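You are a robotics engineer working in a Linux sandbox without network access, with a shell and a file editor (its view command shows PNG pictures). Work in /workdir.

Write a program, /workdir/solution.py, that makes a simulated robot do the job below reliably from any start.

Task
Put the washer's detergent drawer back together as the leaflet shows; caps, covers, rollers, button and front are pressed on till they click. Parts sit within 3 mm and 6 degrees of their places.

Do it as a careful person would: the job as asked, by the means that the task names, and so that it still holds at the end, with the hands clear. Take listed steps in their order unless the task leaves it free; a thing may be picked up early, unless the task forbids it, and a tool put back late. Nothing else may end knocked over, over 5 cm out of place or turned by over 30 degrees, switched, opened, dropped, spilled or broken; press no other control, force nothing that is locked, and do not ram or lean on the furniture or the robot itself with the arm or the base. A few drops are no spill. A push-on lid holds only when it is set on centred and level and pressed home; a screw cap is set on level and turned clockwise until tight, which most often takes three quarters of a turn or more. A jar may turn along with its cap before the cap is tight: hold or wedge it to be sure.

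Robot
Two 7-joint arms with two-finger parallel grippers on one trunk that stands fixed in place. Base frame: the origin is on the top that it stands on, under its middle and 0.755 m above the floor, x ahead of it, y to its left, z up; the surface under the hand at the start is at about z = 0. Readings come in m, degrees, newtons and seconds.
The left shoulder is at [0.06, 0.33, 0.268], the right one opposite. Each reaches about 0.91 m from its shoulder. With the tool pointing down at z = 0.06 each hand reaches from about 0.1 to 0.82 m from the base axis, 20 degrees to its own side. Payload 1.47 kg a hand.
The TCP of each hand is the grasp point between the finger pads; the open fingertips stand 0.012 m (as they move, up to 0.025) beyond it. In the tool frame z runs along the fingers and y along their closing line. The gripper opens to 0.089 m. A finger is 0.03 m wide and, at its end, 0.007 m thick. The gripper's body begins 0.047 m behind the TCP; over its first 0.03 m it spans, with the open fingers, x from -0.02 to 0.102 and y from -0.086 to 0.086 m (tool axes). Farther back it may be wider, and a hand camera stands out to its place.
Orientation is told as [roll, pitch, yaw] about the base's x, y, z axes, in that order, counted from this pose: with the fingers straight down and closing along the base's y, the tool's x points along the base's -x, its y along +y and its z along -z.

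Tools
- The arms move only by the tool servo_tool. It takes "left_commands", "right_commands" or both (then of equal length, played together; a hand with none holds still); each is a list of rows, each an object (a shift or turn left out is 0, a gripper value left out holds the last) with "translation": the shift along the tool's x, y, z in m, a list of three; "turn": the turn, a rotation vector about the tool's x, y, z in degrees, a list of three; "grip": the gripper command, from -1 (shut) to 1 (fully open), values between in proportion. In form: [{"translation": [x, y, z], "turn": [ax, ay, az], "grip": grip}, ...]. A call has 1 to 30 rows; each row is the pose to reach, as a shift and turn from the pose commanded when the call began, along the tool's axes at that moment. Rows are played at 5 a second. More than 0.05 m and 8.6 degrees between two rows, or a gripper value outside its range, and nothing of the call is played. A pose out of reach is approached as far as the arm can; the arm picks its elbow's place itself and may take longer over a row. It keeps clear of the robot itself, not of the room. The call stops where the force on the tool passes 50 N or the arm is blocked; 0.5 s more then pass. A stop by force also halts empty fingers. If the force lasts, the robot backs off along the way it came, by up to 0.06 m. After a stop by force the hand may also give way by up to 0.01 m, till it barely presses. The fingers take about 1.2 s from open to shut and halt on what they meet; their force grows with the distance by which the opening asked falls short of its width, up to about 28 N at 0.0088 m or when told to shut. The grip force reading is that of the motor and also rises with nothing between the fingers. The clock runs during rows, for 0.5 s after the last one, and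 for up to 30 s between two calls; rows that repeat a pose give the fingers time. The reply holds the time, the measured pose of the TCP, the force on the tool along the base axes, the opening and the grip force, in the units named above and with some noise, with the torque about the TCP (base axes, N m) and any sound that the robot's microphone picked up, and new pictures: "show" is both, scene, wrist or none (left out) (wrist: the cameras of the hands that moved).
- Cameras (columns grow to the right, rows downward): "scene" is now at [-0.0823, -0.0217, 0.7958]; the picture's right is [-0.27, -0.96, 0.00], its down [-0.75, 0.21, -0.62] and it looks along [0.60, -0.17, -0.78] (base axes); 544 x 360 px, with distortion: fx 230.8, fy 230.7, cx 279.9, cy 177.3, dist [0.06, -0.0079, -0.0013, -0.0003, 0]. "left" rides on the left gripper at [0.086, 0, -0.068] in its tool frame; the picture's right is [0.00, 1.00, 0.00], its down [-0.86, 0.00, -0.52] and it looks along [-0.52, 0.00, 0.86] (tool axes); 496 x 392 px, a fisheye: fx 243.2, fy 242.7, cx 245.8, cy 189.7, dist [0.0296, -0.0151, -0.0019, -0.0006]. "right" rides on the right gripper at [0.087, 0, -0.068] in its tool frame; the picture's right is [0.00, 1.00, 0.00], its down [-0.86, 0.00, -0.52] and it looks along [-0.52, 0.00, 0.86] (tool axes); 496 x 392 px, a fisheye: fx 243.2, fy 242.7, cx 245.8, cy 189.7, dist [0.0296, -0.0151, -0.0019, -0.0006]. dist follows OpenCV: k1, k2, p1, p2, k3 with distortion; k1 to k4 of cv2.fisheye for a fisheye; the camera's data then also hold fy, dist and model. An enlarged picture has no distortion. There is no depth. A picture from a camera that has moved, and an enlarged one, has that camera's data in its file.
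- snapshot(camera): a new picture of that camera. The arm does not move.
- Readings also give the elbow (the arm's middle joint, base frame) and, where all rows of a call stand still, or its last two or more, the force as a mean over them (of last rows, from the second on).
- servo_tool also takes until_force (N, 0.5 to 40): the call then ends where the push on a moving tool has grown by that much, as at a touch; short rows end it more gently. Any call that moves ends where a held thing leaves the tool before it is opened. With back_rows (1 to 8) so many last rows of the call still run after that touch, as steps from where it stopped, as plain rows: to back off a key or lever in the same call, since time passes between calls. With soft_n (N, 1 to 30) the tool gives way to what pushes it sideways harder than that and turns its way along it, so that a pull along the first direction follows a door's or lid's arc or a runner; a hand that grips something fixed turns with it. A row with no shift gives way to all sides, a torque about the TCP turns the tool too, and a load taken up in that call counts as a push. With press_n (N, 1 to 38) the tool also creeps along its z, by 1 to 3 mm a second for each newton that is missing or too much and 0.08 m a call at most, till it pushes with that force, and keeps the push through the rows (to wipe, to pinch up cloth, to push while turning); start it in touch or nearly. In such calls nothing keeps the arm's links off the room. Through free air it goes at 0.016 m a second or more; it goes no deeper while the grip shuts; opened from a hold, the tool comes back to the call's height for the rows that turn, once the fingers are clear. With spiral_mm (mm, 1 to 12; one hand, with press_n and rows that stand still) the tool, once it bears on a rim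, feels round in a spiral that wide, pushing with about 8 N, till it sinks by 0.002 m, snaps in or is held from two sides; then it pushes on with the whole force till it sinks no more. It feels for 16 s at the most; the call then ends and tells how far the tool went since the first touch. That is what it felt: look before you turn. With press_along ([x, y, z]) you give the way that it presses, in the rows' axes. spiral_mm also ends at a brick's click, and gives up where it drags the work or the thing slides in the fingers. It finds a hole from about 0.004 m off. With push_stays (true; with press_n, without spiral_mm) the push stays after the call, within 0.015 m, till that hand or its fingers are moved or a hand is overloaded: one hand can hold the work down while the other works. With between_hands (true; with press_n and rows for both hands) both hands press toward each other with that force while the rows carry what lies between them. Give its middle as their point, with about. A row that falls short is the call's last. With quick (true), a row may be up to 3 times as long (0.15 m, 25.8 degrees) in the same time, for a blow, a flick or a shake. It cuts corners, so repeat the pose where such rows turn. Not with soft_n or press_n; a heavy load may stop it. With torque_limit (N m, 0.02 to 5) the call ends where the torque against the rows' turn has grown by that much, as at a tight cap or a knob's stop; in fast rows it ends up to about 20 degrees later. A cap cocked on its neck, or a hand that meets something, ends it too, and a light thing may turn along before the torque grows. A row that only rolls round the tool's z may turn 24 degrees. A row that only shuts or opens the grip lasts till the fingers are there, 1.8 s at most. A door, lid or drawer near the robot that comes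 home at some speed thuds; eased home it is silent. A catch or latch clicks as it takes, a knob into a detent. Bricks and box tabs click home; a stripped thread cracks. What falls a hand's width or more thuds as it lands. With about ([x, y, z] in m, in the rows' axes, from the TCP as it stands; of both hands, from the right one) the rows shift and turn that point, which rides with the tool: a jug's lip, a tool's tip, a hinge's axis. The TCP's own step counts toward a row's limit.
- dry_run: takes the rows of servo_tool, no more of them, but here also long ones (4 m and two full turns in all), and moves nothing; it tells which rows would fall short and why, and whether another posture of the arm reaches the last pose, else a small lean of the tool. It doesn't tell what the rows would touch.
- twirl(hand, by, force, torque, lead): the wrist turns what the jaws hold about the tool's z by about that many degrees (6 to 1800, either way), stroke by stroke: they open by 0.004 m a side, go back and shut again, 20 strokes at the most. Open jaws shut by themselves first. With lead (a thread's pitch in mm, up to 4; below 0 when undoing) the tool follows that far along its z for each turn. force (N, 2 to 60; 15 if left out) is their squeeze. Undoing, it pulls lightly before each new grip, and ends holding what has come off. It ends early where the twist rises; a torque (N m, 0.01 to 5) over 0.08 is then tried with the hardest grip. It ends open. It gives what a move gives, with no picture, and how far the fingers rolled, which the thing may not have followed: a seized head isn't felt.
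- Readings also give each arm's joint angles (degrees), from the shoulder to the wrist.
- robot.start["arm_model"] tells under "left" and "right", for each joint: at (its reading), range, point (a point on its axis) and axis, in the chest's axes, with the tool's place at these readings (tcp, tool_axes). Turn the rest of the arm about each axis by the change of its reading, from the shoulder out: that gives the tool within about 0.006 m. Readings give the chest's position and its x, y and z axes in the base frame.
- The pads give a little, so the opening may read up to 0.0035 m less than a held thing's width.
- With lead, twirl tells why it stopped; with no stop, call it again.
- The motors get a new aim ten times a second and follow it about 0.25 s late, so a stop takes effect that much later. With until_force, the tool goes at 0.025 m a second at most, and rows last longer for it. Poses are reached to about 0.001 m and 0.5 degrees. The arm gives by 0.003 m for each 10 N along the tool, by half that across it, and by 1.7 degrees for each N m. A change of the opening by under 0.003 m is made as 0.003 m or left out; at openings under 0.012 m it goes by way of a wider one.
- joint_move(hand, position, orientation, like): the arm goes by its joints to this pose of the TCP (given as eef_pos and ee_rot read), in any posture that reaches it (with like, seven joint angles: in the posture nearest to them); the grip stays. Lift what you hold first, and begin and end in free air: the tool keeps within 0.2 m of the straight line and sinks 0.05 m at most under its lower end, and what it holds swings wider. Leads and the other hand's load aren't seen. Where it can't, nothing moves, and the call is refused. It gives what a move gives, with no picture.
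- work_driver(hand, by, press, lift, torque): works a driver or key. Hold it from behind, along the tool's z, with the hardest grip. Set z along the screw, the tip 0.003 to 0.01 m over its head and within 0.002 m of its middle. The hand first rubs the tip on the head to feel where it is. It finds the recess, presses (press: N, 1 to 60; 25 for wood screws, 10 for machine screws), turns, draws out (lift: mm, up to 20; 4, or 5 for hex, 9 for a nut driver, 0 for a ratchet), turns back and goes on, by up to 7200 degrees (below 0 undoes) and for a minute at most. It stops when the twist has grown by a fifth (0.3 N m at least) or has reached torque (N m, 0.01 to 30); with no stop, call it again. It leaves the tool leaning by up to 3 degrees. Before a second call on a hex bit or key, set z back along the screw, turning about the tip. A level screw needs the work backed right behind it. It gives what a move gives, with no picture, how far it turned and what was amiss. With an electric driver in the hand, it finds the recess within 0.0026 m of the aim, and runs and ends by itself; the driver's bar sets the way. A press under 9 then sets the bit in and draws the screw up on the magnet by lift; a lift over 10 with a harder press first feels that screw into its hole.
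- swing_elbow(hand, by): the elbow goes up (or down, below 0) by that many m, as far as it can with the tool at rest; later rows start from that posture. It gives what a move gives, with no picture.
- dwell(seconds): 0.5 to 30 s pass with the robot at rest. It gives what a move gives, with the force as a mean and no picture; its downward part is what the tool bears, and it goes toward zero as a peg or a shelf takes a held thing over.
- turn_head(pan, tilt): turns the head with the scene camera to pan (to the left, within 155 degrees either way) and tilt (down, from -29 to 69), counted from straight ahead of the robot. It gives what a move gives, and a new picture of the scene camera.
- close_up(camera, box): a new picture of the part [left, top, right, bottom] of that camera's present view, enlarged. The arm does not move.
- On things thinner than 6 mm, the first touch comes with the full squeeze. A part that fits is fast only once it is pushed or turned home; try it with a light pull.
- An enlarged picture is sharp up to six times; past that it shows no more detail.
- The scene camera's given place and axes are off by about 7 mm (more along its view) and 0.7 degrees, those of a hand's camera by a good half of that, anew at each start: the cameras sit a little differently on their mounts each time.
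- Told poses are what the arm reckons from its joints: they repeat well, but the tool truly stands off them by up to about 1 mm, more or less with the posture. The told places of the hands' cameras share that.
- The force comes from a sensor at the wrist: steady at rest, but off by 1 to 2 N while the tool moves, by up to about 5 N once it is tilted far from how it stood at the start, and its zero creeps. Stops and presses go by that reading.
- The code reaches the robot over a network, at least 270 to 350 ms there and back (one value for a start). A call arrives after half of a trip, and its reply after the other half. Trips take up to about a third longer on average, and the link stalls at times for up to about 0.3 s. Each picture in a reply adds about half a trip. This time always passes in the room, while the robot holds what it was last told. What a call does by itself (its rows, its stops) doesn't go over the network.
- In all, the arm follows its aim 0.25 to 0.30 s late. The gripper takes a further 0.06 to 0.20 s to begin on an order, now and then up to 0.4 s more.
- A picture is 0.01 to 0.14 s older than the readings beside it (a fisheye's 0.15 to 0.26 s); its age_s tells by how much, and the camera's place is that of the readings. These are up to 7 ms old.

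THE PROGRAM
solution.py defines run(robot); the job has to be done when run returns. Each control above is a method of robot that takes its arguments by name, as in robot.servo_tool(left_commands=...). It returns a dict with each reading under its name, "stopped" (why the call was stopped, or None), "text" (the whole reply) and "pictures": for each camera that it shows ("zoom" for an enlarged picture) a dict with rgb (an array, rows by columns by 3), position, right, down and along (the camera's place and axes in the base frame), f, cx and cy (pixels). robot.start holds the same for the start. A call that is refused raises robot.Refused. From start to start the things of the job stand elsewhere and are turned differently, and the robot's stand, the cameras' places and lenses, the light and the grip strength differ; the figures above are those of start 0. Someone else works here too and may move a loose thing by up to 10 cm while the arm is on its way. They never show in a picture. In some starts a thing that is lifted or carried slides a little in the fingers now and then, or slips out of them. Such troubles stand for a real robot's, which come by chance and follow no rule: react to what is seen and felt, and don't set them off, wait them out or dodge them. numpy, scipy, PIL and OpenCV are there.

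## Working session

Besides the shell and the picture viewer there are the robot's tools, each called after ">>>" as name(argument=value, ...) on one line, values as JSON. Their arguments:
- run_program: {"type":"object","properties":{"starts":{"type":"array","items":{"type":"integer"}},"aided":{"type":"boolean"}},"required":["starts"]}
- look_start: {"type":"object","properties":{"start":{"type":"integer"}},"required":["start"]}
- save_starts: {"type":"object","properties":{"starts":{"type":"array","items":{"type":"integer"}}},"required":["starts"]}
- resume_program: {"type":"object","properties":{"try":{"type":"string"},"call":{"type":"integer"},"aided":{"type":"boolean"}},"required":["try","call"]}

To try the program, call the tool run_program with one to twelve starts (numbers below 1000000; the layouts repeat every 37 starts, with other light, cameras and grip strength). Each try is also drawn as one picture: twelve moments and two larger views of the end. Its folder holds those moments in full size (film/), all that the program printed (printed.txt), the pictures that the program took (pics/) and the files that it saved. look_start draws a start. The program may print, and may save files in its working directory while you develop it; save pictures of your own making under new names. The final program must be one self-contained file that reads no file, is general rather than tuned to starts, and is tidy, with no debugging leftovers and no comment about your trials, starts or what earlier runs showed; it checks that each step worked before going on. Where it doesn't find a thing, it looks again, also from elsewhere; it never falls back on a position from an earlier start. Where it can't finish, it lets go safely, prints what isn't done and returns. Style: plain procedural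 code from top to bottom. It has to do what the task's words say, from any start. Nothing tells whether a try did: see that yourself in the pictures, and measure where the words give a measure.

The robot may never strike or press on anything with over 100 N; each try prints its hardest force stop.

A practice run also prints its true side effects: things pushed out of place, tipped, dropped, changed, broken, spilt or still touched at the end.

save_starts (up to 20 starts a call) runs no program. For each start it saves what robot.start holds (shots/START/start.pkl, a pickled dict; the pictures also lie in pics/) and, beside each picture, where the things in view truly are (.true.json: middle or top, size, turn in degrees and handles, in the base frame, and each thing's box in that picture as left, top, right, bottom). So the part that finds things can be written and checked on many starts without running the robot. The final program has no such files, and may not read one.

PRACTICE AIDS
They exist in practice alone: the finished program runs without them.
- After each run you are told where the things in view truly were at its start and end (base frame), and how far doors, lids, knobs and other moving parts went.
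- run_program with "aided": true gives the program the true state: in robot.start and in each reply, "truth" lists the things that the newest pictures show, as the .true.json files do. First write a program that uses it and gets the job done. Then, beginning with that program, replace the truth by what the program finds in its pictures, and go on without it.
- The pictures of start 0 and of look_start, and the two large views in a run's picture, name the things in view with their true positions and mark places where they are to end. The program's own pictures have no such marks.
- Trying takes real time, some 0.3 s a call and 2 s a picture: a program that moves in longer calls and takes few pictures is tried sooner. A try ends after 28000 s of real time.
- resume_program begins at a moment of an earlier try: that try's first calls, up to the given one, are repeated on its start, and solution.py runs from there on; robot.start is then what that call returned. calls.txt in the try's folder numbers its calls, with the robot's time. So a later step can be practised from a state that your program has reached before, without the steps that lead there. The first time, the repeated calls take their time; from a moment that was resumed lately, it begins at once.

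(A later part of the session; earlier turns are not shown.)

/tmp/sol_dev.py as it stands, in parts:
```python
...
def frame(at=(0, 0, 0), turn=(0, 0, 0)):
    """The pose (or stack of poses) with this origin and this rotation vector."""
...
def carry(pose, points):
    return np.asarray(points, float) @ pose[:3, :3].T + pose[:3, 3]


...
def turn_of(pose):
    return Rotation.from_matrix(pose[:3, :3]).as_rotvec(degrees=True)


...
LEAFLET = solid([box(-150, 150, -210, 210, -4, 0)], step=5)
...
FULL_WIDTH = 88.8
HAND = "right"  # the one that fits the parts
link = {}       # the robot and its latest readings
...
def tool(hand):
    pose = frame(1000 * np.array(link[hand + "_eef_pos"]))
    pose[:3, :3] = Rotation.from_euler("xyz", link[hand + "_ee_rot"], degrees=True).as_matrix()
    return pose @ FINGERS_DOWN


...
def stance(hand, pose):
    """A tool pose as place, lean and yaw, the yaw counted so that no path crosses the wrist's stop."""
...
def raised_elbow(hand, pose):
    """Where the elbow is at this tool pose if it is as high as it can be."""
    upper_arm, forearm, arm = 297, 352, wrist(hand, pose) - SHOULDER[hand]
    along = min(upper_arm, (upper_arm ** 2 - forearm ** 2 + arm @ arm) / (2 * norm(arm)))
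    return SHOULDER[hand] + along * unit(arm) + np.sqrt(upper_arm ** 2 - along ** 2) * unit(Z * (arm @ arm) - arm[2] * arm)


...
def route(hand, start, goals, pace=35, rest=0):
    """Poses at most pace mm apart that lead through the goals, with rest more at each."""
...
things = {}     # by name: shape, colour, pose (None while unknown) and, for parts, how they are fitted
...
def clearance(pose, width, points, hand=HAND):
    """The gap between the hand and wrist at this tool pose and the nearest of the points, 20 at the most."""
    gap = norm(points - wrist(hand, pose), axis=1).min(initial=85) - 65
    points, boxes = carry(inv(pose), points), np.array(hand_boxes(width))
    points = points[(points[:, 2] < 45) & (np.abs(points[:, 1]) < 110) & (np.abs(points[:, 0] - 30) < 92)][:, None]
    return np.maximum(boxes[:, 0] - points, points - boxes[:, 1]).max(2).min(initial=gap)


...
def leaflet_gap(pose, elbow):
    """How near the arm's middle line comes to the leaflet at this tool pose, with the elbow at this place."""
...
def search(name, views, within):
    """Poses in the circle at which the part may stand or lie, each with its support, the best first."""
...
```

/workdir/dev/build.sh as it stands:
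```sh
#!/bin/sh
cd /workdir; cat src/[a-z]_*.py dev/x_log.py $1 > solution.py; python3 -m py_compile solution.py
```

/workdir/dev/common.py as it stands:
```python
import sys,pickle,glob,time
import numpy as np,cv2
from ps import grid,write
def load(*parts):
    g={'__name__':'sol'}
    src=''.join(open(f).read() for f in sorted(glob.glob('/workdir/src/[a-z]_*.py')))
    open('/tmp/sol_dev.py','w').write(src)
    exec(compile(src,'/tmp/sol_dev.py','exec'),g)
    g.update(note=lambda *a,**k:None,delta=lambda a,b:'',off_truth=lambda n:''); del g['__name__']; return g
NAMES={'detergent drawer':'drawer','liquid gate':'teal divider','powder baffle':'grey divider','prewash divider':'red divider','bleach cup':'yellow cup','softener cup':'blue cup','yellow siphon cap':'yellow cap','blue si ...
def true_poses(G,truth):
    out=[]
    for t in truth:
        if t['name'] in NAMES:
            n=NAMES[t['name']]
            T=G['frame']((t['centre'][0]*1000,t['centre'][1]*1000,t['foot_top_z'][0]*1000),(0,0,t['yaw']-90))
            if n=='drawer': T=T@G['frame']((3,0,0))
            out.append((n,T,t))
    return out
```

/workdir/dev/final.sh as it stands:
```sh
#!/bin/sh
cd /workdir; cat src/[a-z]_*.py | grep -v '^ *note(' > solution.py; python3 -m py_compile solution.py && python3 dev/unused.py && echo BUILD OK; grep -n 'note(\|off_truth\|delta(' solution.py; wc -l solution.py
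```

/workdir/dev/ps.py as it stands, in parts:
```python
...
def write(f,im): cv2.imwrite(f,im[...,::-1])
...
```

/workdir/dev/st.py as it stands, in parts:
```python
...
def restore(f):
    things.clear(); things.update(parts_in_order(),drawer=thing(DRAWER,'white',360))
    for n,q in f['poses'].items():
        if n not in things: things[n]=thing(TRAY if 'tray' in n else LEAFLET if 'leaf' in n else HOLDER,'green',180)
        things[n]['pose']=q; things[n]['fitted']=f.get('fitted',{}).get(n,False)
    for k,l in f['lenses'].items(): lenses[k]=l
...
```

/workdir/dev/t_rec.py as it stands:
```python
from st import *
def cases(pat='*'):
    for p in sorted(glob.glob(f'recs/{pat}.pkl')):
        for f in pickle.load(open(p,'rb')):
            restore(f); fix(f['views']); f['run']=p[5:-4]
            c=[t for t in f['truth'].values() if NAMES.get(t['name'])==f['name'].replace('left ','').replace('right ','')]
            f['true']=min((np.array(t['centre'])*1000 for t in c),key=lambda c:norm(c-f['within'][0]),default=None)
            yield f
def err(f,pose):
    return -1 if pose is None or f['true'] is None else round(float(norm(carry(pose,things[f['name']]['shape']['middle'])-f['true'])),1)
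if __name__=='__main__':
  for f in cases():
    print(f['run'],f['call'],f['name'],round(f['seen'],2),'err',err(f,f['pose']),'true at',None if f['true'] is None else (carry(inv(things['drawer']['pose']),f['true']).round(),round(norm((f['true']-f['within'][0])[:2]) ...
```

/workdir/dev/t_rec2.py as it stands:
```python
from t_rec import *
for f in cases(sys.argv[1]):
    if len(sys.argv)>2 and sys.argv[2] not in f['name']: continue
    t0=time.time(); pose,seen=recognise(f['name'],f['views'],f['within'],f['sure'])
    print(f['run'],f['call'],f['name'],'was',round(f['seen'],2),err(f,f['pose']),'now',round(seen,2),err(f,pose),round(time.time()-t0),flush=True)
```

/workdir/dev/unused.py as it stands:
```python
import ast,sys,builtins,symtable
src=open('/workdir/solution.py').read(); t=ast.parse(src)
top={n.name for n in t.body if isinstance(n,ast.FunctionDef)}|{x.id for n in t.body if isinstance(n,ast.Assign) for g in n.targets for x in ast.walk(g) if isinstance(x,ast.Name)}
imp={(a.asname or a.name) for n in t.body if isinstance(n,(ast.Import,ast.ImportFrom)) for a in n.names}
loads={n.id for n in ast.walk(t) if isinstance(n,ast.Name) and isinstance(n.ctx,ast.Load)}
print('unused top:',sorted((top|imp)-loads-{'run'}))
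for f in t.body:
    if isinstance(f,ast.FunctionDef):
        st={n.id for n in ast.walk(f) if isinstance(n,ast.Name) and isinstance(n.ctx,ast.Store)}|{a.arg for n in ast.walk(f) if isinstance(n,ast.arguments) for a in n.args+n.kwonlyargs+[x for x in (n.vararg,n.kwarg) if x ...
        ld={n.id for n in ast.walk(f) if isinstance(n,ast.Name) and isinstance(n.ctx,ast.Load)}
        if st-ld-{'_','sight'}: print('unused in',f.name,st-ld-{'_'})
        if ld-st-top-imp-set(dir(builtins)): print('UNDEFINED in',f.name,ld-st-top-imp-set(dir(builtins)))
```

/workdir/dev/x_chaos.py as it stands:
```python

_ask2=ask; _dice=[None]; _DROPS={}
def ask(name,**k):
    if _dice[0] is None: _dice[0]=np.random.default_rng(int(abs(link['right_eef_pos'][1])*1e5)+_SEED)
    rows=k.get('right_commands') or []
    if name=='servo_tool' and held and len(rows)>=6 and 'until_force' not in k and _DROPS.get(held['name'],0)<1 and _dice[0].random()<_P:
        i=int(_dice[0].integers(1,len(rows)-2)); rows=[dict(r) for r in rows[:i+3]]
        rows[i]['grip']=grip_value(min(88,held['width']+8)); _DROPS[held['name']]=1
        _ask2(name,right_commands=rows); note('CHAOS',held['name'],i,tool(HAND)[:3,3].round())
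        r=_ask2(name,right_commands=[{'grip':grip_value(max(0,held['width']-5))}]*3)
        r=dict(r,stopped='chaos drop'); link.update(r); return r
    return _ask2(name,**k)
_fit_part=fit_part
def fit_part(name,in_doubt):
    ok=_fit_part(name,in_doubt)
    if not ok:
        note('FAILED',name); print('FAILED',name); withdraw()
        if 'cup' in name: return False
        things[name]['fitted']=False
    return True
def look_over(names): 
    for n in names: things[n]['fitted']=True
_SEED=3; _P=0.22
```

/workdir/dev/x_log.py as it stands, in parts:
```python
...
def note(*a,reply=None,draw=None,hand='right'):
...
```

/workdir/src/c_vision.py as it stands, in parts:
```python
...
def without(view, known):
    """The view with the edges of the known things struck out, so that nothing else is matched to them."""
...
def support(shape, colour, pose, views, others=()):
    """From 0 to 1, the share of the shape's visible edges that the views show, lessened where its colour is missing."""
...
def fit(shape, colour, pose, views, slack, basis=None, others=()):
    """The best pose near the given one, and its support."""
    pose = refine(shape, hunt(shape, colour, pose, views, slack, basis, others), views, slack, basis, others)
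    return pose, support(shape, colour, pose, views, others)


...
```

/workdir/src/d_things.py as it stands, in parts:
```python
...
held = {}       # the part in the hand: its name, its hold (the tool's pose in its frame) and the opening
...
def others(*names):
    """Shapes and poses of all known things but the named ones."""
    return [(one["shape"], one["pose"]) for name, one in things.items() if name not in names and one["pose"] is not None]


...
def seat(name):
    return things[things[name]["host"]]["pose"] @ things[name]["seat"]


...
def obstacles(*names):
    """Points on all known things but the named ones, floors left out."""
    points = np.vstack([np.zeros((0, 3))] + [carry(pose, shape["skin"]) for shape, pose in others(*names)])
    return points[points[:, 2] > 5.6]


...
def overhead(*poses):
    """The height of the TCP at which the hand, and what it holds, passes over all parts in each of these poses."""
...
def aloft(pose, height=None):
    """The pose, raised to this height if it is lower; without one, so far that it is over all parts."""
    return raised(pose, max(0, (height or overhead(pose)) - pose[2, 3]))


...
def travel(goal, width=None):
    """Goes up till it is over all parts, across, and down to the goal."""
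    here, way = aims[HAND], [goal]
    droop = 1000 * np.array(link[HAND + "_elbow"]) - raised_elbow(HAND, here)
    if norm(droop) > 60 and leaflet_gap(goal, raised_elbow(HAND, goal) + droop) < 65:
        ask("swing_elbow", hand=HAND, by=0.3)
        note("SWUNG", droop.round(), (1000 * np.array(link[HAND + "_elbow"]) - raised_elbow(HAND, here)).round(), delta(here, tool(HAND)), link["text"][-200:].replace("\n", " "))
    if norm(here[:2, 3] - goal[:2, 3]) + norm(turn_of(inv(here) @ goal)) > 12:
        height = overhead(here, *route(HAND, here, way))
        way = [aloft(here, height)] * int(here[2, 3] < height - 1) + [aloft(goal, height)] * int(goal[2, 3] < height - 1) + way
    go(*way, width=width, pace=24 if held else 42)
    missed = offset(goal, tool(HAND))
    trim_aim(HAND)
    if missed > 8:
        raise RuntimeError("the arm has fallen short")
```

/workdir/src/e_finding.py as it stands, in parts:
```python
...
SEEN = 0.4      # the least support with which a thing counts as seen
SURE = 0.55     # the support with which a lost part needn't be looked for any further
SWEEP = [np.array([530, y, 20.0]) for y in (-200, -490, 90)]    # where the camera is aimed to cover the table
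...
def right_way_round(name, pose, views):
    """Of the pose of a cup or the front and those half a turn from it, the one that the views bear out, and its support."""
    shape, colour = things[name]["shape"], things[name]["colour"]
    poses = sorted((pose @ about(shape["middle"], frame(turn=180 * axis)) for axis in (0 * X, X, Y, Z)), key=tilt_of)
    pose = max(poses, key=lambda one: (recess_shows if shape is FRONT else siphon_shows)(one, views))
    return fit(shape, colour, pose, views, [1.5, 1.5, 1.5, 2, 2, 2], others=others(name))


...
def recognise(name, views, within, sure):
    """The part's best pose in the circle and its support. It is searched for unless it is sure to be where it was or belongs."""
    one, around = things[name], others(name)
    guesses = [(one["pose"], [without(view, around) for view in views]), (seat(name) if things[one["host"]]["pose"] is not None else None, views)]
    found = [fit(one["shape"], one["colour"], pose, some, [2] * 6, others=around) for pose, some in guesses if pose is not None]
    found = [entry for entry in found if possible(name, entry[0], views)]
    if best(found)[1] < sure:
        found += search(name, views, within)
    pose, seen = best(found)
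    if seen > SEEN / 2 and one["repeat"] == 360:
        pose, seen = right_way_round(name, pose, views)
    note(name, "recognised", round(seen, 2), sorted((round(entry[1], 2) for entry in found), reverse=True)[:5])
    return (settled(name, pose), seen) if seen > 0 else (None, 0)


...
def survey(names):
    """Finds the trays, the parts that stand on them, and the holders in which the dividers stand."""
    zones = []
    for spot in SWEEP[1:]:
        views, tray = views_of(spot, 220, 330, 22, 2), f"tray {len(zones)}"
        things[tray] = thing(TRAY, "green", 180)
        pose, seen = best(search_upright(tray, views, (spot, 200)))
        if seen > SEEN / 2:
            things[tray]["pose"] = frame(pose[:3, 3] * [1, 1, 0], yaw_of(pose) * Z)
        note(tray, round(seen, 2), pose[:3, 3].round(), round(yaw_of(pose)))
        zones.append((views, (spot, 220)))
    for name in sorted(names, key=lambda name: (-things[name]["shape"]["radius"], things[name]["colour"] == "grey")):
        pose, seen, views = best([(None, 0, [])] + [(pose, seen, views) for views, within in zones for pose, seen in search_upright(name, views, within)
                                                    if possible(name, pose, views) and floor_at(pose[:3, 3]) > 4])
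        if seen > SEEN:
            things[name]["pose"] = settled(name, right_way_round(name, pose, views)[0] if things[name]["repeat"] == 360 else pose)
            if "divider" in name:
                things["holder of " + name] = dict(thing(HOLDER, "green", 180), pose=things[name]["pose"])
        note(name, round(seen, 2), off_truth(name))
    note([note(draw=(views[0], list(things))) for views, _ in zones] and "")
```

```bash
cd /workdir; sed -n '/CHAOS grey/,/CHAOS teal/p' runs/034_start8/log.txt | grep -v " drawer 0\.\|head 0\.\|swept" | cut -c1-170 | head -40; cd dev; python3 - <<'E'
import pickle,numpy as np
s,C,F=pickle.load(open('../runs/034_start8/calls.pkl','rb'))
for i in range(176,185):
    n,k,r=C[i]; print(i+1,n,len(k.get('right_commands',[])),r['right_eef_pos'],r['right_ee_rot'],r['right_elbow'],r['right_contact_force'])
E
python3 - <<'E'
import sys; sys.argv=['x']
import shutil; shutil.copy('/workdir/runs/034_start8/recs.pkl','/workdir/dev/recs/034_start8.pkl'); shutil.copy('/workdir/runs/034_start21/recs.pkl','/workdir/dev/recs/034_start21.pkl')
E
```

```text
94 286 CHAOS grey divider 12 [ 456. -183.  155.]
95 287 MISHAP grey divider chaos drop [ 456. -183.  155.]
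106 307 grey divider recognised 0.53 [0.53, 0.53, 0.52, 0.45, 0.4]
106 307 grey divider inspected [ 456. -183.   20.] 0.53 off [-0.7, -0.4, -0.5] yaw -0.4 tilt 46 <d12>
117 386 grey divider recognised 0.31 [0.31, 0.3, 0.29, 0.29, 0.27]
117 386 grey divider inspected [ 571. -139.   20.] 0.31 off [115.5, 86.0, -20.1] yaw 89.1 tilt 46 <d13>
124 429 grey divider recognised 0.36 [0.36, 0.34, 0.3, 0.3, 0.3]
124 429 grey divider inspected [ 562. -178.   20.] 0.36 off [95.8, 94.7, -26.2] yaw 89.1 tilt 46 <d14>
131 472 grey divider recognised 0.5 [0.5, 0.49, 0.49, 0.46, 0.45]
131 472 grey divider inspected [ 466. -231.   20.] 0.5 off [0.4, -0.0, 1.0] yaw -0.9 tilt 46 <d15>
138 516 grey divider recognised 0.37 [0.37, 0.32, 0.3, 0.29, 0.28]
138 516 grey divider inspected [ 568. -139.   20.] 0.37 off [121.0, 82.0, -16.0] yaw 89.2 tilt 46 <d16>
149 598 grey divider recognised 0.06 [0.06, 0.05, 0.04, 0.01]
149 598 grey divider inspected [ 700. -163.   20.] 0.06 off [199.4, 64.6, -26.1] yaw 9.8 tilt 46 <d17>
156 644 grey divider recognised 0.23 [0.23, 0.19, 0.17, 0.1, 0.08]
156 644 grey divider inspected [ 740. -171.   20.] 0.23 off [260.0, 94.5, -29.0] yaw -10.8 tilt 46 <d18>
163 689 grey divider recognised 0.43 [0.43, 0.41, 0.41, 0.39, 0.38]
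163 689 grey divider inspected [ 542. -127.   20.] 0.43 off [111.6, 110.1, -19.1] yaw 89.0 tilt 46 <d19>
178 811 front recognised 0.81 [0.82]
178 811 grey divider recognised 0.41 [0.41, 0.37, 0.33, 0.31, 0.3]
178 811 grey divider inspected [ 478. -502.   20.] 0.41 off [1.5, -309.2, -0.0] yaw -11.8 tilt 46 <d20>
185 850 grey divider recognised 0.37 [0.37, 0.26, 0.23, 0.22, 0.09]
185 850 grey divider inspected [ 315. -402.   20.] 0.37 off [-141.7, -166.9, -23.7] yaw 77.6 tilt 46 <d21>
185 850 grey divider plan True 195
190 884 grey divider seen 0.85 [-0.7 -1.5 0.8 -0.1 -0.5 -0.5] off [-0.7, -0.4, -0.5] yaw -0.4 tilt 46 [ 469. -261.   84.   44.    8.   -0.  281.] 3.0 <d22>
193 891 grey divider down False False [-0.2 -0.3 0.6 0.1 -0.2 -0.0]
194 892 grey divider gripped 2.9 [-0.2  1.7  0.2]
201 900 grey divider in hand [0.61, 0.62] [0.7 -0.5 0.8 -0.2 -0.6 0.1] <d23>
203 905 grey divider enter [0. 0. 0.] [-0.1 0.2 -4.6 -0.1 -0.1 0.1] [-0.4 -0.4 -0.5]
204 909 grey divider in 0 [-0.1 0.2 -0.1 -0.1 -0.3 -0.1] [-1.1 -0.9  3.2]
209 914 grey divider after 0.65 [0.3 -0.9 -1.1 0.2 0.1 -179.9] off [0.6, 0.1, -1.3] yaw 0.2 tilt 0 <d24>
209 914 teal divider plan True 0
214 924 teal divider seen 0.9 [-3.8 0.5 0.2 -0.2 -0.3 -0.0] off [2.7, -0.6, 0.0] yaw -0.2 tilt 0 [ 523. -586.   71.   -0.   -0.    0.   89.] 3 <d25>
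217 930 teal divider down False False [0.2 0.8 -0.5 -0.0 -0.0 0.3]
218 932 teal divider gripped 2.9 [ 2.  -0.5 -0.3]
219 934 CHAOS teal divider 2 [ 522. -587.  118.]
177 servo_tool 3 [0.4742, -0.5148, 0.1421] [-0.2, 0.0, 67.6] [0.1239, -0.3569, 0.558] [-0.1, -0.4, -1.1]Traceback (most recent call last):
  File "<stdin>", line 4, in <module>
KeyError: 'right_eef_pos'
```

```bash
cd /workdir/dev; cat > t_leaf.py <<'E'
from st import *
f=[f for f in pickle.load(open('recs/034_start8.pkl','rb')) if f['call']==178][0]; restore(f)
s,C,F=pickle.load(open('../runs/034_start8/calls.pkl','rb'))
print('leaflet',things['leaflet']['pose'][:3,3].round(),turn_of(things['leaflet']['pose']).round())
pts=carry(things['leaflet']['pose'],LEAFLET['skin']); print(pts.min(0).round(),pts.max(0).round())
last=None
for i in range(176,185):
    n,k,r=C[i]
    if n!='servo_tool': continue
    link.update(r); p=tool('right'); print(i+1,len(k['right_commands']),stance('right',p).round(),r['right_elbow'],r['right_contact_force'],'clear',round(clearance(p,89,pts),1),'arm gap',round(leaflet_gap(p,1000*np.array(r['right_elbow']))))
    if last is not None:
        way=[last@frame(1000*np.array(w['translation']),w['turn']) for w in k['right_commands']]
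        print('    ',[(int(clearance(q,89,pts)),int(leaflet_gap(q,raised_elbow('right',q)))) for q in way])
    last=p
E
python3 t_leaf.py; python3 - <<'E'
import pickle,numpy as np
s,C,F=pickle.load(open('/workdir/runs/034_start8/calls.pkl','rb'))
for i in range(160,186):
    r=C[i][2]
    for t in (r.get('truth') or []) if isinstance(r,dict) else []:
        if 'leaflet' in t['name']: print(i+1,t['centre'],t['yaw'])
E
```

```text
leaflet [ 295. -184.  139.] [ 1. 60. -1.]
[ 210. -396.    7.] [377.  27. 269.]
177 3 [ 474. -515.  142.   -0.   -0.    0.   68.] [0.1239, -0.3569, 0.558] [-0.1, -0.4, -1.1] clear 20.0 arm gap 148
179 14 [ 327. -406.  142.    0.   -0.    0.  164.] [-0.0529, -0.3099, 0.543] [0.1, -0.7, -0.9] clear 20.0 arm gap 128
     [(20, 149), (20, 151), (20, 151), (20, 151), (20, 151), (20, 151), (20, 151), (20, 151), (20, 151), (20, 143), (20, 137), (20, 132), (20, 128), (20, 128)]
181 19 [ 313. -395.  132.   20.    5.   -0.  284.] [-0.044, -0.399, 0.538] [0.8, 0.5, 0.7] clear 8.1 arm gap 136
     [(16, 128), (10, 128), (10, 129), (4, 129), (1, 129), (0, 129), (0, 129), (-1, 130), (-1, 130), (-4, 130), (-5, 131), (-7, 131), (-10, 132), (-8, 132), (-4, 133), (-2, 133), (3, 134), (8, 135), (8, 135)]
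183 23 [ 318. -413.  142.    2.    1.   -0.  125.] [-0.048, -0.2891, 0.5422] [-0.1, -0.6, -0.9] clear 17.5 arm gap 128
     [(3, 135), (-2, 135), (-3, 135), (-7, 134), (-9, 134), (-5, 133), (-5, 133), (-4, 132), (-3, 132), (-3, 132), (-2, 131), (-2, 131), (2, 131), (3, 130), (6, 130), (11, 130), (12, 129), (13, 129), (17, 129), (20, 128), (20, 128), (20, 128), (17, 127)]
184 4 [ 318. -415.  142.    0.   -0.    0.  104.] [-0.0501, -0.274, 0.539] [-0.3, -0.5, -0.7] clear 12.1 arm gap 126
     [(13, 127), (11, 127), (12, 127), (12, 127)]
161 [0.265, -0.19, 0.133] 89.0
162 [0.265, -0.19, 0.133] 89.0
163 [0.265, -0.19, 0.133] 89.0
164 [0.265, -0.19, 0.133] 89.0
165 [0.265, -0.19, 0.133] 89.0
166 [0.265, -0.19, 0.133] 89.0
167 [0.265, -0.19, 0.133] 89.0
170 [0.265, -0.19, 0.133] 89.0
171 [0.265, -0.19, 0.133] 89.0
172 [0.265, -0.19, 0.133] 89.0
173 [0.265, -0.19, 0.133] 89.0
174 [0.265, -0.19, 0.133] 89.0
175 [0.265, -0.19, 0.133] 89.0
176 [0.265, -0.19, 0.133] 89.0
177 [0.265, -0.19, 0.133] 89.0
178 [0.265, -0.19, 0.133] 89.0
179 [0.265, -0.19, 0.133] 89.0
180 [0.265, -0.19, 0.133] 89.0
181 [0.249, -0.197, 0.133] 85.0
182 [0.249, -0.197, 0.133] 85.0
183 [0.249, -0.197, 0.133] 85.0
184 [0.249, -0.197, 0.133] 85.0
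185 [0.249, -0.197, 0.133] 85.0
186 [0.249, -0.197, 0.133] 85.0
```

```bash
cd /workdir; python3 - <<'E'
import glob,re,numpy as np
for p in sorted(glob.glob('runs/0[23]*/log.txt')):
    L=open(p).read().split('\n'); pos=None
    for l in L:
        m=re.search(r' seen .*\[ *([-\d.]+) +([-\d.]+) +([-\d.]+) [^\]]*\] [\d.]+ <',l)
        if m: pos=np.array([float(m[i]) for i in (1,2,3)])
        if ' gripped ' in l: t=int(l.split()[1])
        if 'MISHAP' in l and ('left the tool' in l or 'slipped' in l) and pos is not None:
            q=np.array(re.findall(r'\[([^\]]*)\]',l)[-1].split(),float)
            print(p[5:-8],l.split()[3:5],'after',int(l.split()[1])-t,'s, moved',round(np.linalg.norm((q-pos)[:2])),'up',round(q[2]-pos[2]))
E
```

```text
024_start13 ['yellow', 'cap'] after 5 s, moved 209 up 83
024_start22 ['blue', 'cup'] after 6 s, moved 274 up 87
024_start6 ['teal', 'divider'] after 2 s, moved 1 up 54
024_start6 ['teal', 'divider'] after 6 s, moved 225 up 83
024_start6 ['teal', 'divider'] after 2 s, moved 1 up 56
024_start6 ['teal', 'divider'] after 2 s, moved 1 up 40
024_start6 ['blue', 'cup'] after 2 s, moved 1 up 49
026_start17 ['grey', 'divider'] after 2 s, moved 1 up 60
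026_start22 ['grey', 'divider'] after 1 s, moved 1 up 49
026_start22 ['left', 'roller'] after 4 s, moved 84 up 83
026_start27 ['blue', 'cup'] after 2 s, moved 0 up 63
027_start12 ['red', 'divider'] after 8 s, moved 2 up 4
033_start1005 ['red', 'divider'] after 1 s, moved 1 up 41
033_start1005 ['grey', 'divider'] after 2 s, moved 1 up 50
034_start21 ['blue', 'cap'] after 5 s, moved 234 up 83
034_start21 ['blue', 'cap'] after 2 s, moved 1 up 74
034_start8 ['left', 'roller'] after 6 s, moved 263 up 85
```

```bash
cd /workdir; python3 - <<'E'
p='src/e_finding.py'; s=open(p).read()
def rep(a,b):
    global s
    assert s.count(a)==1,a
    s=s.replace(a,b)
rep("SURE = 0.55     #","SURE = 0.5      #")
rep('''the one that the views bear out, and its support."""
    shape, colour = things[name]["shape"], things[name]["colour"]
''','''the one that the views bear out."""
    shape, colour = things[name]["shape"], things[name]["colour"]
''')
rep('''    return fit(shape, colour, pose, views, [1.5, 1.5, 1.5, 2, 2, 2], others=others(name))
''','''    return fit(shape, colour, pose, views, [1.5, 1.5, 1.5, 2, 2, 2], others=others(name))[0]
''')
rep("right_way_round(name, pose, views)[0] if","right_way_round(name, pose, views) if")
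rep('''    one, around = things[name], others(name)
    guesses = [(one["pose"], [without(view, around) for view in views]), (seat(name) if things[one["host"]]["pose"] is not None else None, views)]
    found = [fit(one["shape"], one["colour"], pose, some, [2] * 6, others=around) for pose, some in guesses if pose is not None]
''','''    one, around = things[name], others(name)
    guesses = [(one["pose"], [without(view, around) for view in views])]
    if things[one["host"]]["pose"] is not None and norm((seat(name)[:3, 3] - within[0])[:2]) < within[1]:
        guesses.append((seat(name), views))
    found = [fit(one["shape"], one["colour"], pose, some, [2] * 6, others=around) for pose, some in guesses]
''')
rep('''    if seen > SEEN / 2 and one["repeat"] == 360:
        pose, seen = right_way_round(name, pose, views)
''','''    if seen > SEEN and one["repeat"] == 360:
        pose = right_way_round(name, pose, views)
''')
open(p,'w').write(s)
p='src/d_things.py'; s=open(p).read()
rep('''        height = overhead(here, *route(HAND, here, way))
''','''        across, around = route(HAND, here, way), obstacles(held.get("name"))
        height = overhead(here, *across)
        while height < 330 and any(clearance(aloft(pose, height), FULL_WIDTH, around) < 6 for pose in across):
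            height += 25
            note("HIGHER", round(height), stance(HAND, goal).round())
''')
rep('"""Goes up till it is over all parts, across, and down to the goal."""','"""Goes up till it is over all parts and clear of the leaflet, across, and down to the goal."""')
open(p,'w').write(s)
E
sed -n '/^def inspect/,/^def find_drawer/p' src/e_finding.py | head -24; cd dev; (python3 t_rec2.py '034_start21' front | head -9 > /tmp/a.out &  python3 t_rec2.py '034_start21' cup > /tmp/b.out; python3 t_rec2.py '027_start4' cup >> /tmp/b.out;  wait) 2>&1 | tail -3; cat /tmp/a.out /tmp/b.out
```

```text
def inspect(name, point, radius):
    """Looks closely for the part around the point, and at its neighbours there. Returns its best pose and the support for that."""
    one, point = things[name], np.r_[point[:2], 20]
    views = views_of(point, radius + one["shape"]["radius"], 215, 28)
    if not views:
        return None, 0
    last, one["pose"] = one["pose"], None
    for other, neighbour in things.items():
        if neighbour["host"] and neighbour["pose"] is not None and not neighbour["fitted"] and norm(centre(other) - point) < radius + 30:
            pose, seen = recognise(other, views, (centre(other), 60), 0.5)
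            if seen > SEEN:
                neighbour["pose"] = pose
    one["pose"] = last
    one["pose"], seen = recognise(name, views, (point, radius), 0.9)
    note(name, "inspected", point.round(), round(seen, 2), off_truth(name), draw=(views[0], [name]))
    return one["pose"], seen


def find(name):
    """Looks for the part where it was last, then around there, then all over the table. Returns whether it is found."""
    one, near, found, tried = things[name], list(SWEEP), [], []
    far = [spot + shift for shift in (130 * X, -130 * X) for spot in SWEEP] + [SWEEP[1] - 200 * Y, SWEEP[2] + 150 * Y]
    if one["pose"] is not None:
        last = centre(name)
BrokenPipeError: [Errno 32] Broken pipe
Exception ignored on flushing sys.stdout:
BrokenPipeError: [Errno 32] Broken pipe
034_start21 586 front was 0.23 823.7 now 0.23 821.3 41
034_start21 605 front was 0.53 821.9 now 0.02 882.4 0
034_start21 609 front was 0.36 819.6 now 0.24 863.0 7
034_start21 624 front was 0.55 815.2 now 0.4 814.4 41
034_start21 639 front was 0.2 814.9 now 0.2 814.9 37
034_start21 649 front was 0.34 785.6 now 0.35 785.6 16
034_start21 655 front was 0.18 815.7 now 0.16 804.4 18
034_start21 674 front was 0.87 823.5 now 0.03 843.4 18
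034_start21 689 front was 0.33 819.1 now 0.31 816.5 39
034_start21 117 blue cup was 0.83 0.8 now 0.82 0.8 23
034_start21 163 yellow cup was 0.89 0.8 now 0.86 0.8 21
027_start4 279 yellow cup was 0.87 1.0 now 0.87 1.0 21
027_start4 303 yellow cup was 0.83 1.3 now 0.79 1.3 22
027_start4 327 yellow cup was 0.88 1.3 now 0.82 1.3 23
```

```bash
cd /workdir; python3 - <<'E'
s=open('dev/x_chaos.py').read()
s=s[:s.index('_fit_part=fit_part')]+'_SEED=4; _P=0.22\n'
open('dev/x_chaos.py','w').write(s)
E
sh dev/final.sh && sh dev/build.sh dev/x_chaos.py; tail -2 solution.py
```

```text
unused top: []
BUILD OK
1828 solution.py
    return _ask2(name,**k)
_SEED=4; _P=0.22
```

>>> run_program(starts=[5,19,29,34], aided=true)

```text
start 5: the program ran to its end; ended at 1285 s after 576 calls; force stops 0; side effects: none; picture: runs/035_start5/film.png
truly, at the start (base frame, m): detergent drawer middle [0.535, -0.137, 0.024], turned 85.0 degrees; liquid gate middle [0.513, -0.534, 0.035], turned 90.0 degrees; powder baffle middle [0.514, -0.454, 0.035], turned 90.0 degrees; prewash divider middle [0.514, -0.379, 0.035], turned 90.0 degrees; bleach cup middle [0.475, 0.06, 0.031], turned 90.0 degrees; softener cup middle [0.475, 0.133, 0.031], turned 90.0 degrees; yellow siphon cap middle [0.493, 0.207, 0.036], turned 90.0 degrees; yellow cup cover middle [0.578, 0.064, 0.018], turned 90.0 degrees; guide roller middle [0.579, -0.461, 0.012], turned 90.0 degrees; blue siphon cap middle [0.437, 0.207, 0.036], turned 90.0 degrees; blue cup cover middle [0.578, 0.137, 0.018], turned 90.0 degrees; guide roller middle [0.579, -0.397, 0.012], turned 90.0 degrees; release button middle [0.57, 0.215, 0.019], turned 90.0 degrees; drawer front panel middle [0.446, -0.459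, 0.04], turned 90.0 degrees; detergent drawer leaflet middle [0.26, -0.15, 0.133], turned 90.0 degrees; green drying tray middle [0.51, 0.145, 0.006], turned 90.0 degrees
truly, at the end (base frame, m): detergent drawer middle [0.538, -0.136, 0.024], turned 85.0 degrees; liquid gate middle [0.561, -0.139, 0.034], turned 85.0 degrees; powder baffle middle [0.471, -0.13, 0.034], turned 85.0 degrees; prewash divider middle [0.482, -0.185, 0.034], turned 85.0 degrees; bleach cup middle [0.583, -0.193, 0.03], turned 85.0 degrees; softener cup middle [0.592, -0.088, 0.03], turned 85.0 degrees; yellow siphon cap middle [0.555, -0.19, 0.043], turned 84.0 degrees; yellow cup cover middle [0.605, -0.195, 0.062], turned 85.0 degrees; guide roller middle [0.42, -0.185, 0.031], turned -89.0 degrees; blue siphon cap middle [0.564, -0.086, 0.043], turned 66.0 degrees; blue cup cover middle [0.614, -0.09, 0.062], turned 85.0 degrees; guide roller middle [0.431, -0.067, 0.031], turned 92.0 degrees; release button middle [0.481, -0.078, 0.048], turned 116.0 degrees; drawer front panel middle [0.653, -0.147, 0.04], turned 85.0 degrees; detergent drawer leaflet middle [0.269, -0.152, 0.133], turned 91.0 degrees; green drying tray middle [0.51, 0.145, 0.006], turned 90.0 degrees
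grey divider: chaos drop
blue cup: chaos drop
yellow cup: chaos drop
blue cover: chaos drop
right roller: it isn't where it was
right roller: chaos drop
front: chaos drop
The drawer is back together.

start 19: the program ran to its end; ended at 1253 s after 487 calls; force stops 0; side effects: none; picture: runs/035_start19/film.png
truly, at the start (base frame, m): detergent drawer middle [0.521, -0.227, 0.024], turned 90.0 degrees; liquid gate middle [0.497, -0.629, 0.035], turned 86.0 degrees; powder baffle middle [0.503, -0.55, 0.035], turned 86.0 degrees; prewash divider middle [0.509, -0.475, 0.035], turned 86.0 degrees; bleach cup middle [0.475, -0.04, 0.031], turned 90.0 degrees; softener cup middle [0.475, 0.033, 0.031], turned 90.0 degrees; yellow siphon cap middle [0.493, 0.107, 0.036], turned 90.0 degrees; yellow cup cover middle [0.578, -0.036, 0.018], turned 90.0 degrees; guide roller middle [0.568, -0.561, 0.012], turned 86.0 degrees; blue siphon cap middle [0.437, 0.107, 0.036], turned 90.0 degrees; blue cup cover middle [0.578, 0.037, 0.018], turned 90.0 degrees; guide roller middle [0.572, -0.498, 0.012], turned 86.0 degrees; release button middle [0.57, 0.115, 0.019], turned 90.0 degrees; drawer front panel middle [0.435, -0.549, 0.04], turned 86.0 degrees; green drying tray middle [0.51, 0.045, 0.006], turned 90.0 degrees; green drying tray middle [0.503, -0.555, 0.009], turned 86.0 degrees
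truly, at the end (base frame, m): detergent drawer middle [0.525, -0.227, 0.024], turned 90.0 degrees; liquid gate middle [0.548, -0.227, 0.034], turned 90.0 degrees; powder baffle middle [0.458, -0.227, 0.034], turned 90.0 degrees; prewash divider middle [0.473, -0.28, 0.034], turned 90.0 degrees; bleach cup middle [0.573, -0.28, 0.03], turned 90.0 degrees; softener cup middle [0.574, -0.174, 0.03], turned 90.0 degrees; yellow siphon cap middle [0.545, -0.28, 0.043], turned 58.0 degrees; yellow cup cover middle [0.637, -0.111, 0.011], turned 136.0 degrees; guide roller middle [0.568, -0.561, 0.012], turned 86.0 degrees; blue siphon cap middle [0.546, -0.174, 0.043], turned 70.0 degrees; blue cup cover middle [0.596, -0.175, 0.062], turned 90.0 degrees; guide roller middle [0.573, -0.498, 0.012], turned 86.0 degrees; release button middle [0.57, 0.115, 0.019], turned 90.0 degrees; drawer front panel middle [0.435, -0.55, 0.04], turned 86.0 degrees; detergent drawer leaflet middle [0.259, -0.242, 0.133], turned 89.0 degrees; green drying tray middle [0.503, -0.555, 0.009], turned 86.0 degrees
blue cover: chaos drop
yellow cover: chaos drop
yellow cover: it hasn't clicked
yellow cover: it hasn't clicked
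yellow cover: it hasn't clicked
yellow cover: it hasn't clicked
yellow cover: it hasn't clicked
yellow cover: it hasn't clicked
yellow cover: it hasn't clicked
yellow cover: it hasn't clicked
yellow cover: it hasn't clicked
yellow cover: it hasn't clicked
yellow cover: it hasn't clicked
Not fitted: yellow cover, button, left roller, right roller, front

start 29: the program ran to its end; ended at 1641 s after 694 calls; force stops 0; side effects: none; picture: runs/035_start29/film.png
truly, at the start (base frame, m): detergent drawer middle [0.514, -0.204, 0.024], turned 95.0 degrees; liquid gate middle [0.508, -0.583, 0.035], turned 91.0 degrees; powder baffle middle [0.507, -0.503, 0.035], turned 91.0 degrees; prewash divider middle [0.506, -0.428, 0.035], turned 91.0 degrees; bleach cup middle [0.46, 0.043, 0.031], turned 85.0 degrees; softener cup middle [0.466, 0.115, 0.031], turned 85.0 degrees; yellow siphon cap middle [0.491, 0.187, 0.036], turned 85.0 degrees; yellow cup cover middle [0.563, 0.037, 0.018], turned 85.0 degrees; guide roller middle [0.572, -0.51, 0.012], turned 91.0 degrees; blue siphon cap middle [0.435, 0.192, 0.036], turned 85.0 degrees; blue cup cover middle [0.569, 0.11, 0.018], turned 85.0 degrees; guide roller middle [0.571, -0.446, 0.012], turned 91.0 degrees; release button middle [0.568, 0.188, 0.019], turned 85.0 degrees; drawer front panel middle [0.439, -0.509, 0.04], turned 91.0 degrees; green drying tray middle [0.502, 0.124, 0.006], turned 85.0 degrees; green drying tray middle [0.507, -0.508, 0.009], turned 91.0 degrees
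truly, at the end (base frame, m): detergent drawer middle [0.522, -0.203, 0.024], turned 94.0 degrees; liquid gate middle [0.545, -0.201, 0.034], turned 94.0 degrees; powder baffle middle [0.455, -0.208, 0.034], turned 94.0 degrees; prewash divider middle [0.474, -0.26, 0.034], turned 94.0 degrees; bleach cup middle [0.574, -0.252, 0.03], turned 95.0 degrees; softener cup middle [0.567, -0.147, 0.03], turned 94.0 degrees; yellow siphon cap middle [0.546, -0.254, 0.043], turned 55.0 degrees; yellow cup cover middle [0.596, -0.25, 0.062], turned 94.0 degrees; guide roller middle [0.405, -0.153, 0.031], turned 117.0 degrees; blue siphon cap middle [0.539, -0.149, 0.043], turned -122.0 degrees; blue cup cover middle [0.588, -0.145, 0.062], turned 95.0 degrees; guide roller middle [0.414, -0.271, 0.031], turned 99.0 degrees; release button middle [0.456, -0.155, 0.048], turned 122.0 degrees; drawer front panel middle [0.637, -0.194, 0.04], turned 94.0 degrees; detergent drawer leaflet middle [0.264, -0.203, 0.133], turned 91.0 degrees; green drying tray middle [0.506, -0.508, 0.009], turned 91.0 degrees
red divider: chaos drop
grey divider: stopped in row 7 (right hand): the held thing left the tool; the commanded pose is now the measured one
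grey divider: chaos drop
blue cup: chaos drop
blue cap: chaos drop
blue cap: stopped in row 17 (right hand): the arm was blocked (upper arm on something outside); the commanded pose is now the measured one
yellow cover: chaos drop
yellow cover: it hasn't clicked
The drawer is back together.

start 34: the program ran to its end; ended at 2786 s after 1118 calls; force stops 0; side effects: none; picture: runs/035_start34/film.png
truly, at the start (base frame, m): detergent drawer middle [0.584, -0.165, 0.024], turned 91.0 degrees; liquid gate middle [0.557, -0.533, 0.035], turned 91.0 degrees; powder baffle middle [0.555, -0.453, 0.035], turned 91.0 degrees; prewash divider middle [0.554, -0.378, 0.035], turned 91.0 degrees; bleach cup middle [0.525, 0.06, 0.031], turned 90.0 degrees; softener cup middle [0.525, 0.133, 0.031], turned 90.0 degrees; yellow siphon cap middle [0.543, 0.207, 0.036], turned 90.0 degrees; yellow cup cover middle [0.628, 0.064, 0.018], turned 90.0 degrees; guide roller middle [0.62, -0.459, 0.012], turned 91.0 degrees; blue siphon cap middle [0.487, 0.207, 0.036], turned 90.0 degrees; blue cup cover middle [0.628, 0.137, 0.018], turned 90.0 degrees; guide roller middle [0.619, -0.395, 0.012], turned 91.0 degrees; release button middle [0.62, 0.215, 0.019], turned 90.0 degrees; drawer front panel middle [0.487, -0.459, 0.04], turned 91.0 degrees; detergent drawer leaflet middle [0.421, -0.145, 0.103], turned 109.0 degrees; green drying tray middle [0.555, -0.458, 0.009], turned 91.0 degrees
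truly, at the end (base frame, m): detergent drawer middle [0.574, -0.165, 0.024], turned 91.0 degrees; liquid gate middle [0.597, -0.165, 0.034], turned -89.0 degrees; powder baffle middle [0.506, -0.166, 0.034], turned 91.0 degrees; prewash divider middle [0.522, -0.219, 0.034], turned 91.0 degrees; bleach cup middle [0.625, -0.216, 0.03], turned 91.0 degrees; softener cup middle [0.622, -0.112, 0.03], turned 91.0 degrees; yellow siphon cap middle [0.597, -0.217, 0.043], turned 73.0 degrees; yellow cup cover middle [0.647, -0.216, 0.062], turned 91.0 degrees; guide roller middle [0.462, -0.226, 0.031], turned 106.0 degrees; blue siphon cap middle [0.594, -0.112, 0.043], turned 73.0 degrees; blue cup cover middle [0.644, -0.111, 0.062], turned 91.0 degrees; guide roller middle [0.46, -0.108, 0.031], turned 101.0 degrees; release button middle [0.511, -0.113, 0.048], turned 92.0 degrees; drawer front panel middle [0.689, -0.163, 0.04], turned 91.0 degrees; green drying tray middle [0.554, -0.458, 0.009], turned 91.0 degrees; detergent drawer leaflet middle [0.235, 0.0, 0.133], turned 90.0 degrees
teal divider: chaos drop
blue cup: chaos drop
yellow cup: chaos drop
blue cover: chaos drop
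blue cover: it hasn't clicked
blue cover: it hasn't clicked
blue cover: it hasn't clicked
blue cover: it hasn't clicked
blue cover: it hasn't clicked
yellow cover: chaos drop
left roller: chaos drop
front: chaos drop
front: it doesn't go in
front: it doesn't go in
The drawer is back together.
```

```bash
cd /workdir; F='drawer 0\.\|head 0\.\|swept'; sed -n '/CHAOS yellow cover/,$p' runs/035_start19/log.txt | grep -v "$F" | cut -c1-160 | head -10; echo; sed -n '/CHAOS blue cover/,/CHAOS yellow cover/p' runs/035_start34/log.txt | grep "$1" | grep "inspected\|touch\|MISHAP\|CHAOS" | cut -c1-160 | head -24; echo;  sed -n '/CHAOS yellow cover/,/button plan/p' runs/035_start29/log.txt | grep "inspected\|touch\|MISHAP\|CHAOS" | cut -c1-160; echo; grep -B7 -A2 "STOP.*blocked" runs/035_start29/log.txt | cut -c1-200; grep -h HIGHER runs/035*/log.txt | head; cp runs/035_start19/recs.pkl dev/recs/035_start19.pkl; cp runs/035_start34/recs.pkl dev/recs/035_start34.pkl; cp runs/035_start29/recs.pkl dev/recs/035_start29.pkl
```

```text
300 595 CHAOS yellow cover 5 [ 591. -213.  124.]
301 597 MISHAP yellow cover chaos drop [ 591. -213.  124.]
312 615 yellow cover recognised 0.59 [0.59, 0.28, 0.27, 0.23, 0.23]
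312 615 yellow cover inspected [ 591. -213.   20.] 0.59 off [-42.1, -167.8, 49.0] yaw -45.9 tilt 140 <d34>
316 652 yellow cover touch False -4.9
317 654 MISHAP yellow cover it hasn't clicked [ 597. -278.  120.]
328 673 yellow cover recognised 0.55 [0.55, 0.24, 0.23, 0.22, 0.22]
328 673 yellow cover inspected [ 595. -279.   20.] 0.55 off [-41.9, -168.2, 48.8] yaw -46.0 tilt 140 <d35>
332 712 yellow cover touch False -4.9
333 714 MISHAP yellow cover it hasn't clicked [ 596. -278.  120.]

399 1010 CHAOS blue cover 5 [640. -41. 127.]
400 1012 MISHAP blue cover chaos drop [640. -41. 127.]
411 1031 blue cover inspected [646. -42.  20.] 0.61 off [16.6, -124.4, 35.9] yaw 1.6 tilt 0 <d40>
414 1072 blue cover touch False -5.3
415 1074 MISHAP blue cover it hasn't clicked [ 654. -109.  119.]
426 1093 blue cover inspected [ 655. -108.   20.] 0.5 off [16.5, -124.8, 35.8] yaw 1.7 tilt 0 <d41>
429 1131 blue cover touch False -5.5
430 1133 MISHAP blue cover it hasn't clicked [ 654. -108.  119.]
441 1152 blue cover inspected [ 654. -109.   20.] 0.51 off [16.4, -124.8, 35.5] yaw 1.7 tilt 0 <d42>
444 1190 blue cover touch False -5.5
445 1192 MISHAP blue cover it hasn't clicked [ 654. -108.  119.]
456 1212 blue cover inspected [ 654. -109.   20.] 0.5 off [16.7, -124.9, 35.8] yaw 1.7 tilt 0 <d43>
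459 1250 blue cover touch False -5.1
460 1252 MISHAP blue cover it hasn't clicked [ 654. -109.  119.]
471 1271 blue cover inspected [ 655. -109.   20.] 0.53 off [16.7, -124.9, 35.6] yaw 1.7 tilt 0 <d44>
474 1310 blue cover touch False -5.3
475 1312 MISHAP blue cover it hasn't clicked [ 655. -109.  119.]
486 1332 blue cover inspected [ 655. -109.   20.] 0.49 off [16.6, -124.7, 35.4] yaw 1.8 tilt 0 <d45>
497 1404 blue cover inspected [637.  18.  20.] 0.69 off [-0.4, 1.2, 0.7] yaw 0.7 tilt 0 <d46>
522 1478 blue cover touch True 2.1
540 1510 CHAOS yellow cover 5 [627.  66. 116.]

472 1128 CHAOS yellow cover 7 [ 587. -185.  124.]
473 1130 MISHAP yellow cover chaos drop [ 588. -185.  124.]
484 1149 yellow cover inspected [ 588. -185.   20.] 0.59 off [78.8, -255.6, 37.2] yaw 79.7 tilt 10 <d49>
488 1185 yellow cover touch False -5.5
489 1187 MISHAP yellow cover it hasn't clicked [ 594. -251.  119.]
500 1206 yellow cover inspected [ 594. -251.   20.] 0.49 off [79.0, -256.1, 36.7] yaw 79.5 tilt 10 <d50>
511 1272 yellow cover inspected [ 590. -260.   20.] 0.49 off [78.8, -255.7, 36.4] yaw 79.6 tilt 10 <d51>
522 1333 yellow cover inspected [514.   4.  20.] 0.79 off [-0.5, -0.7, 0.1] yaw 0.7 tilt 10 <d52>
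547 1393 yellow cover touch True 2.3

333 842 drawer 0.9 [0.3 0.0 0.2 0.0 0.0 -0.1]
340 855 blue cap recognised 0.91 [0.91, 0.91, 0.91, 0.91, 0.77]
340 855 blue cap inspected [ 529. -128.   20.] 0.91 off [-1.1, -0.7, 0.0] yaw 0.6 tilt 90 <d36>
340 855 blue cap plan False 65
344 889 blue cap seen 0.96 [0.5 -0.1 0.4 0.0 -0.0 -0.3] off [-1.1, -0.7, 0.0] yaw 0.6 tilt 90 [556. -41.  30. -23.   9.   0. 249.] 18.0 <d37>
348 898 blue cap down True True [-0.0 -0.3 0.3 -0.1 0.0 -0.0]
349 899 blue cap gripped 17.6 [-0.1  0.2 -0.3]
351 STOP stopped in row 17 (right hand): the arm was blocked (upper arm on something outside); the commanded pose is now the measured one
351 907 MISHAP blue cap stopped in row 17 (right hand): the arm was blocked (upper arm on something outside); the commanded pose is now the measured one [457.  50. 148.]
354 912 SWUNG [  99. -205. -128.] [ 20. -65.  -2.] [-0.1 1.0 -0.6 0.1 -0.1 -0.0] chest position: [-0.0001, -0.0001, 0.268] chest axes: [[1.0, 0.0, 0.0], [0.0, 1.0, 0.0], [0.0, 0.0, 1.0]] head pan, til
218 564 HIGHER 146 [367. 107. 112.  -5. -65.   0. 176.]
218 564 HIGHER 171 [367. 107. 112.  -5. -65.   0. 176.]
218 564 HIGHER 196 [367. 107. 112.  -5. -65.   0. 176.]
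91 226 HIGHER 142 [ 446. -163.  117.   -3.  -32.    0.  175.]
```

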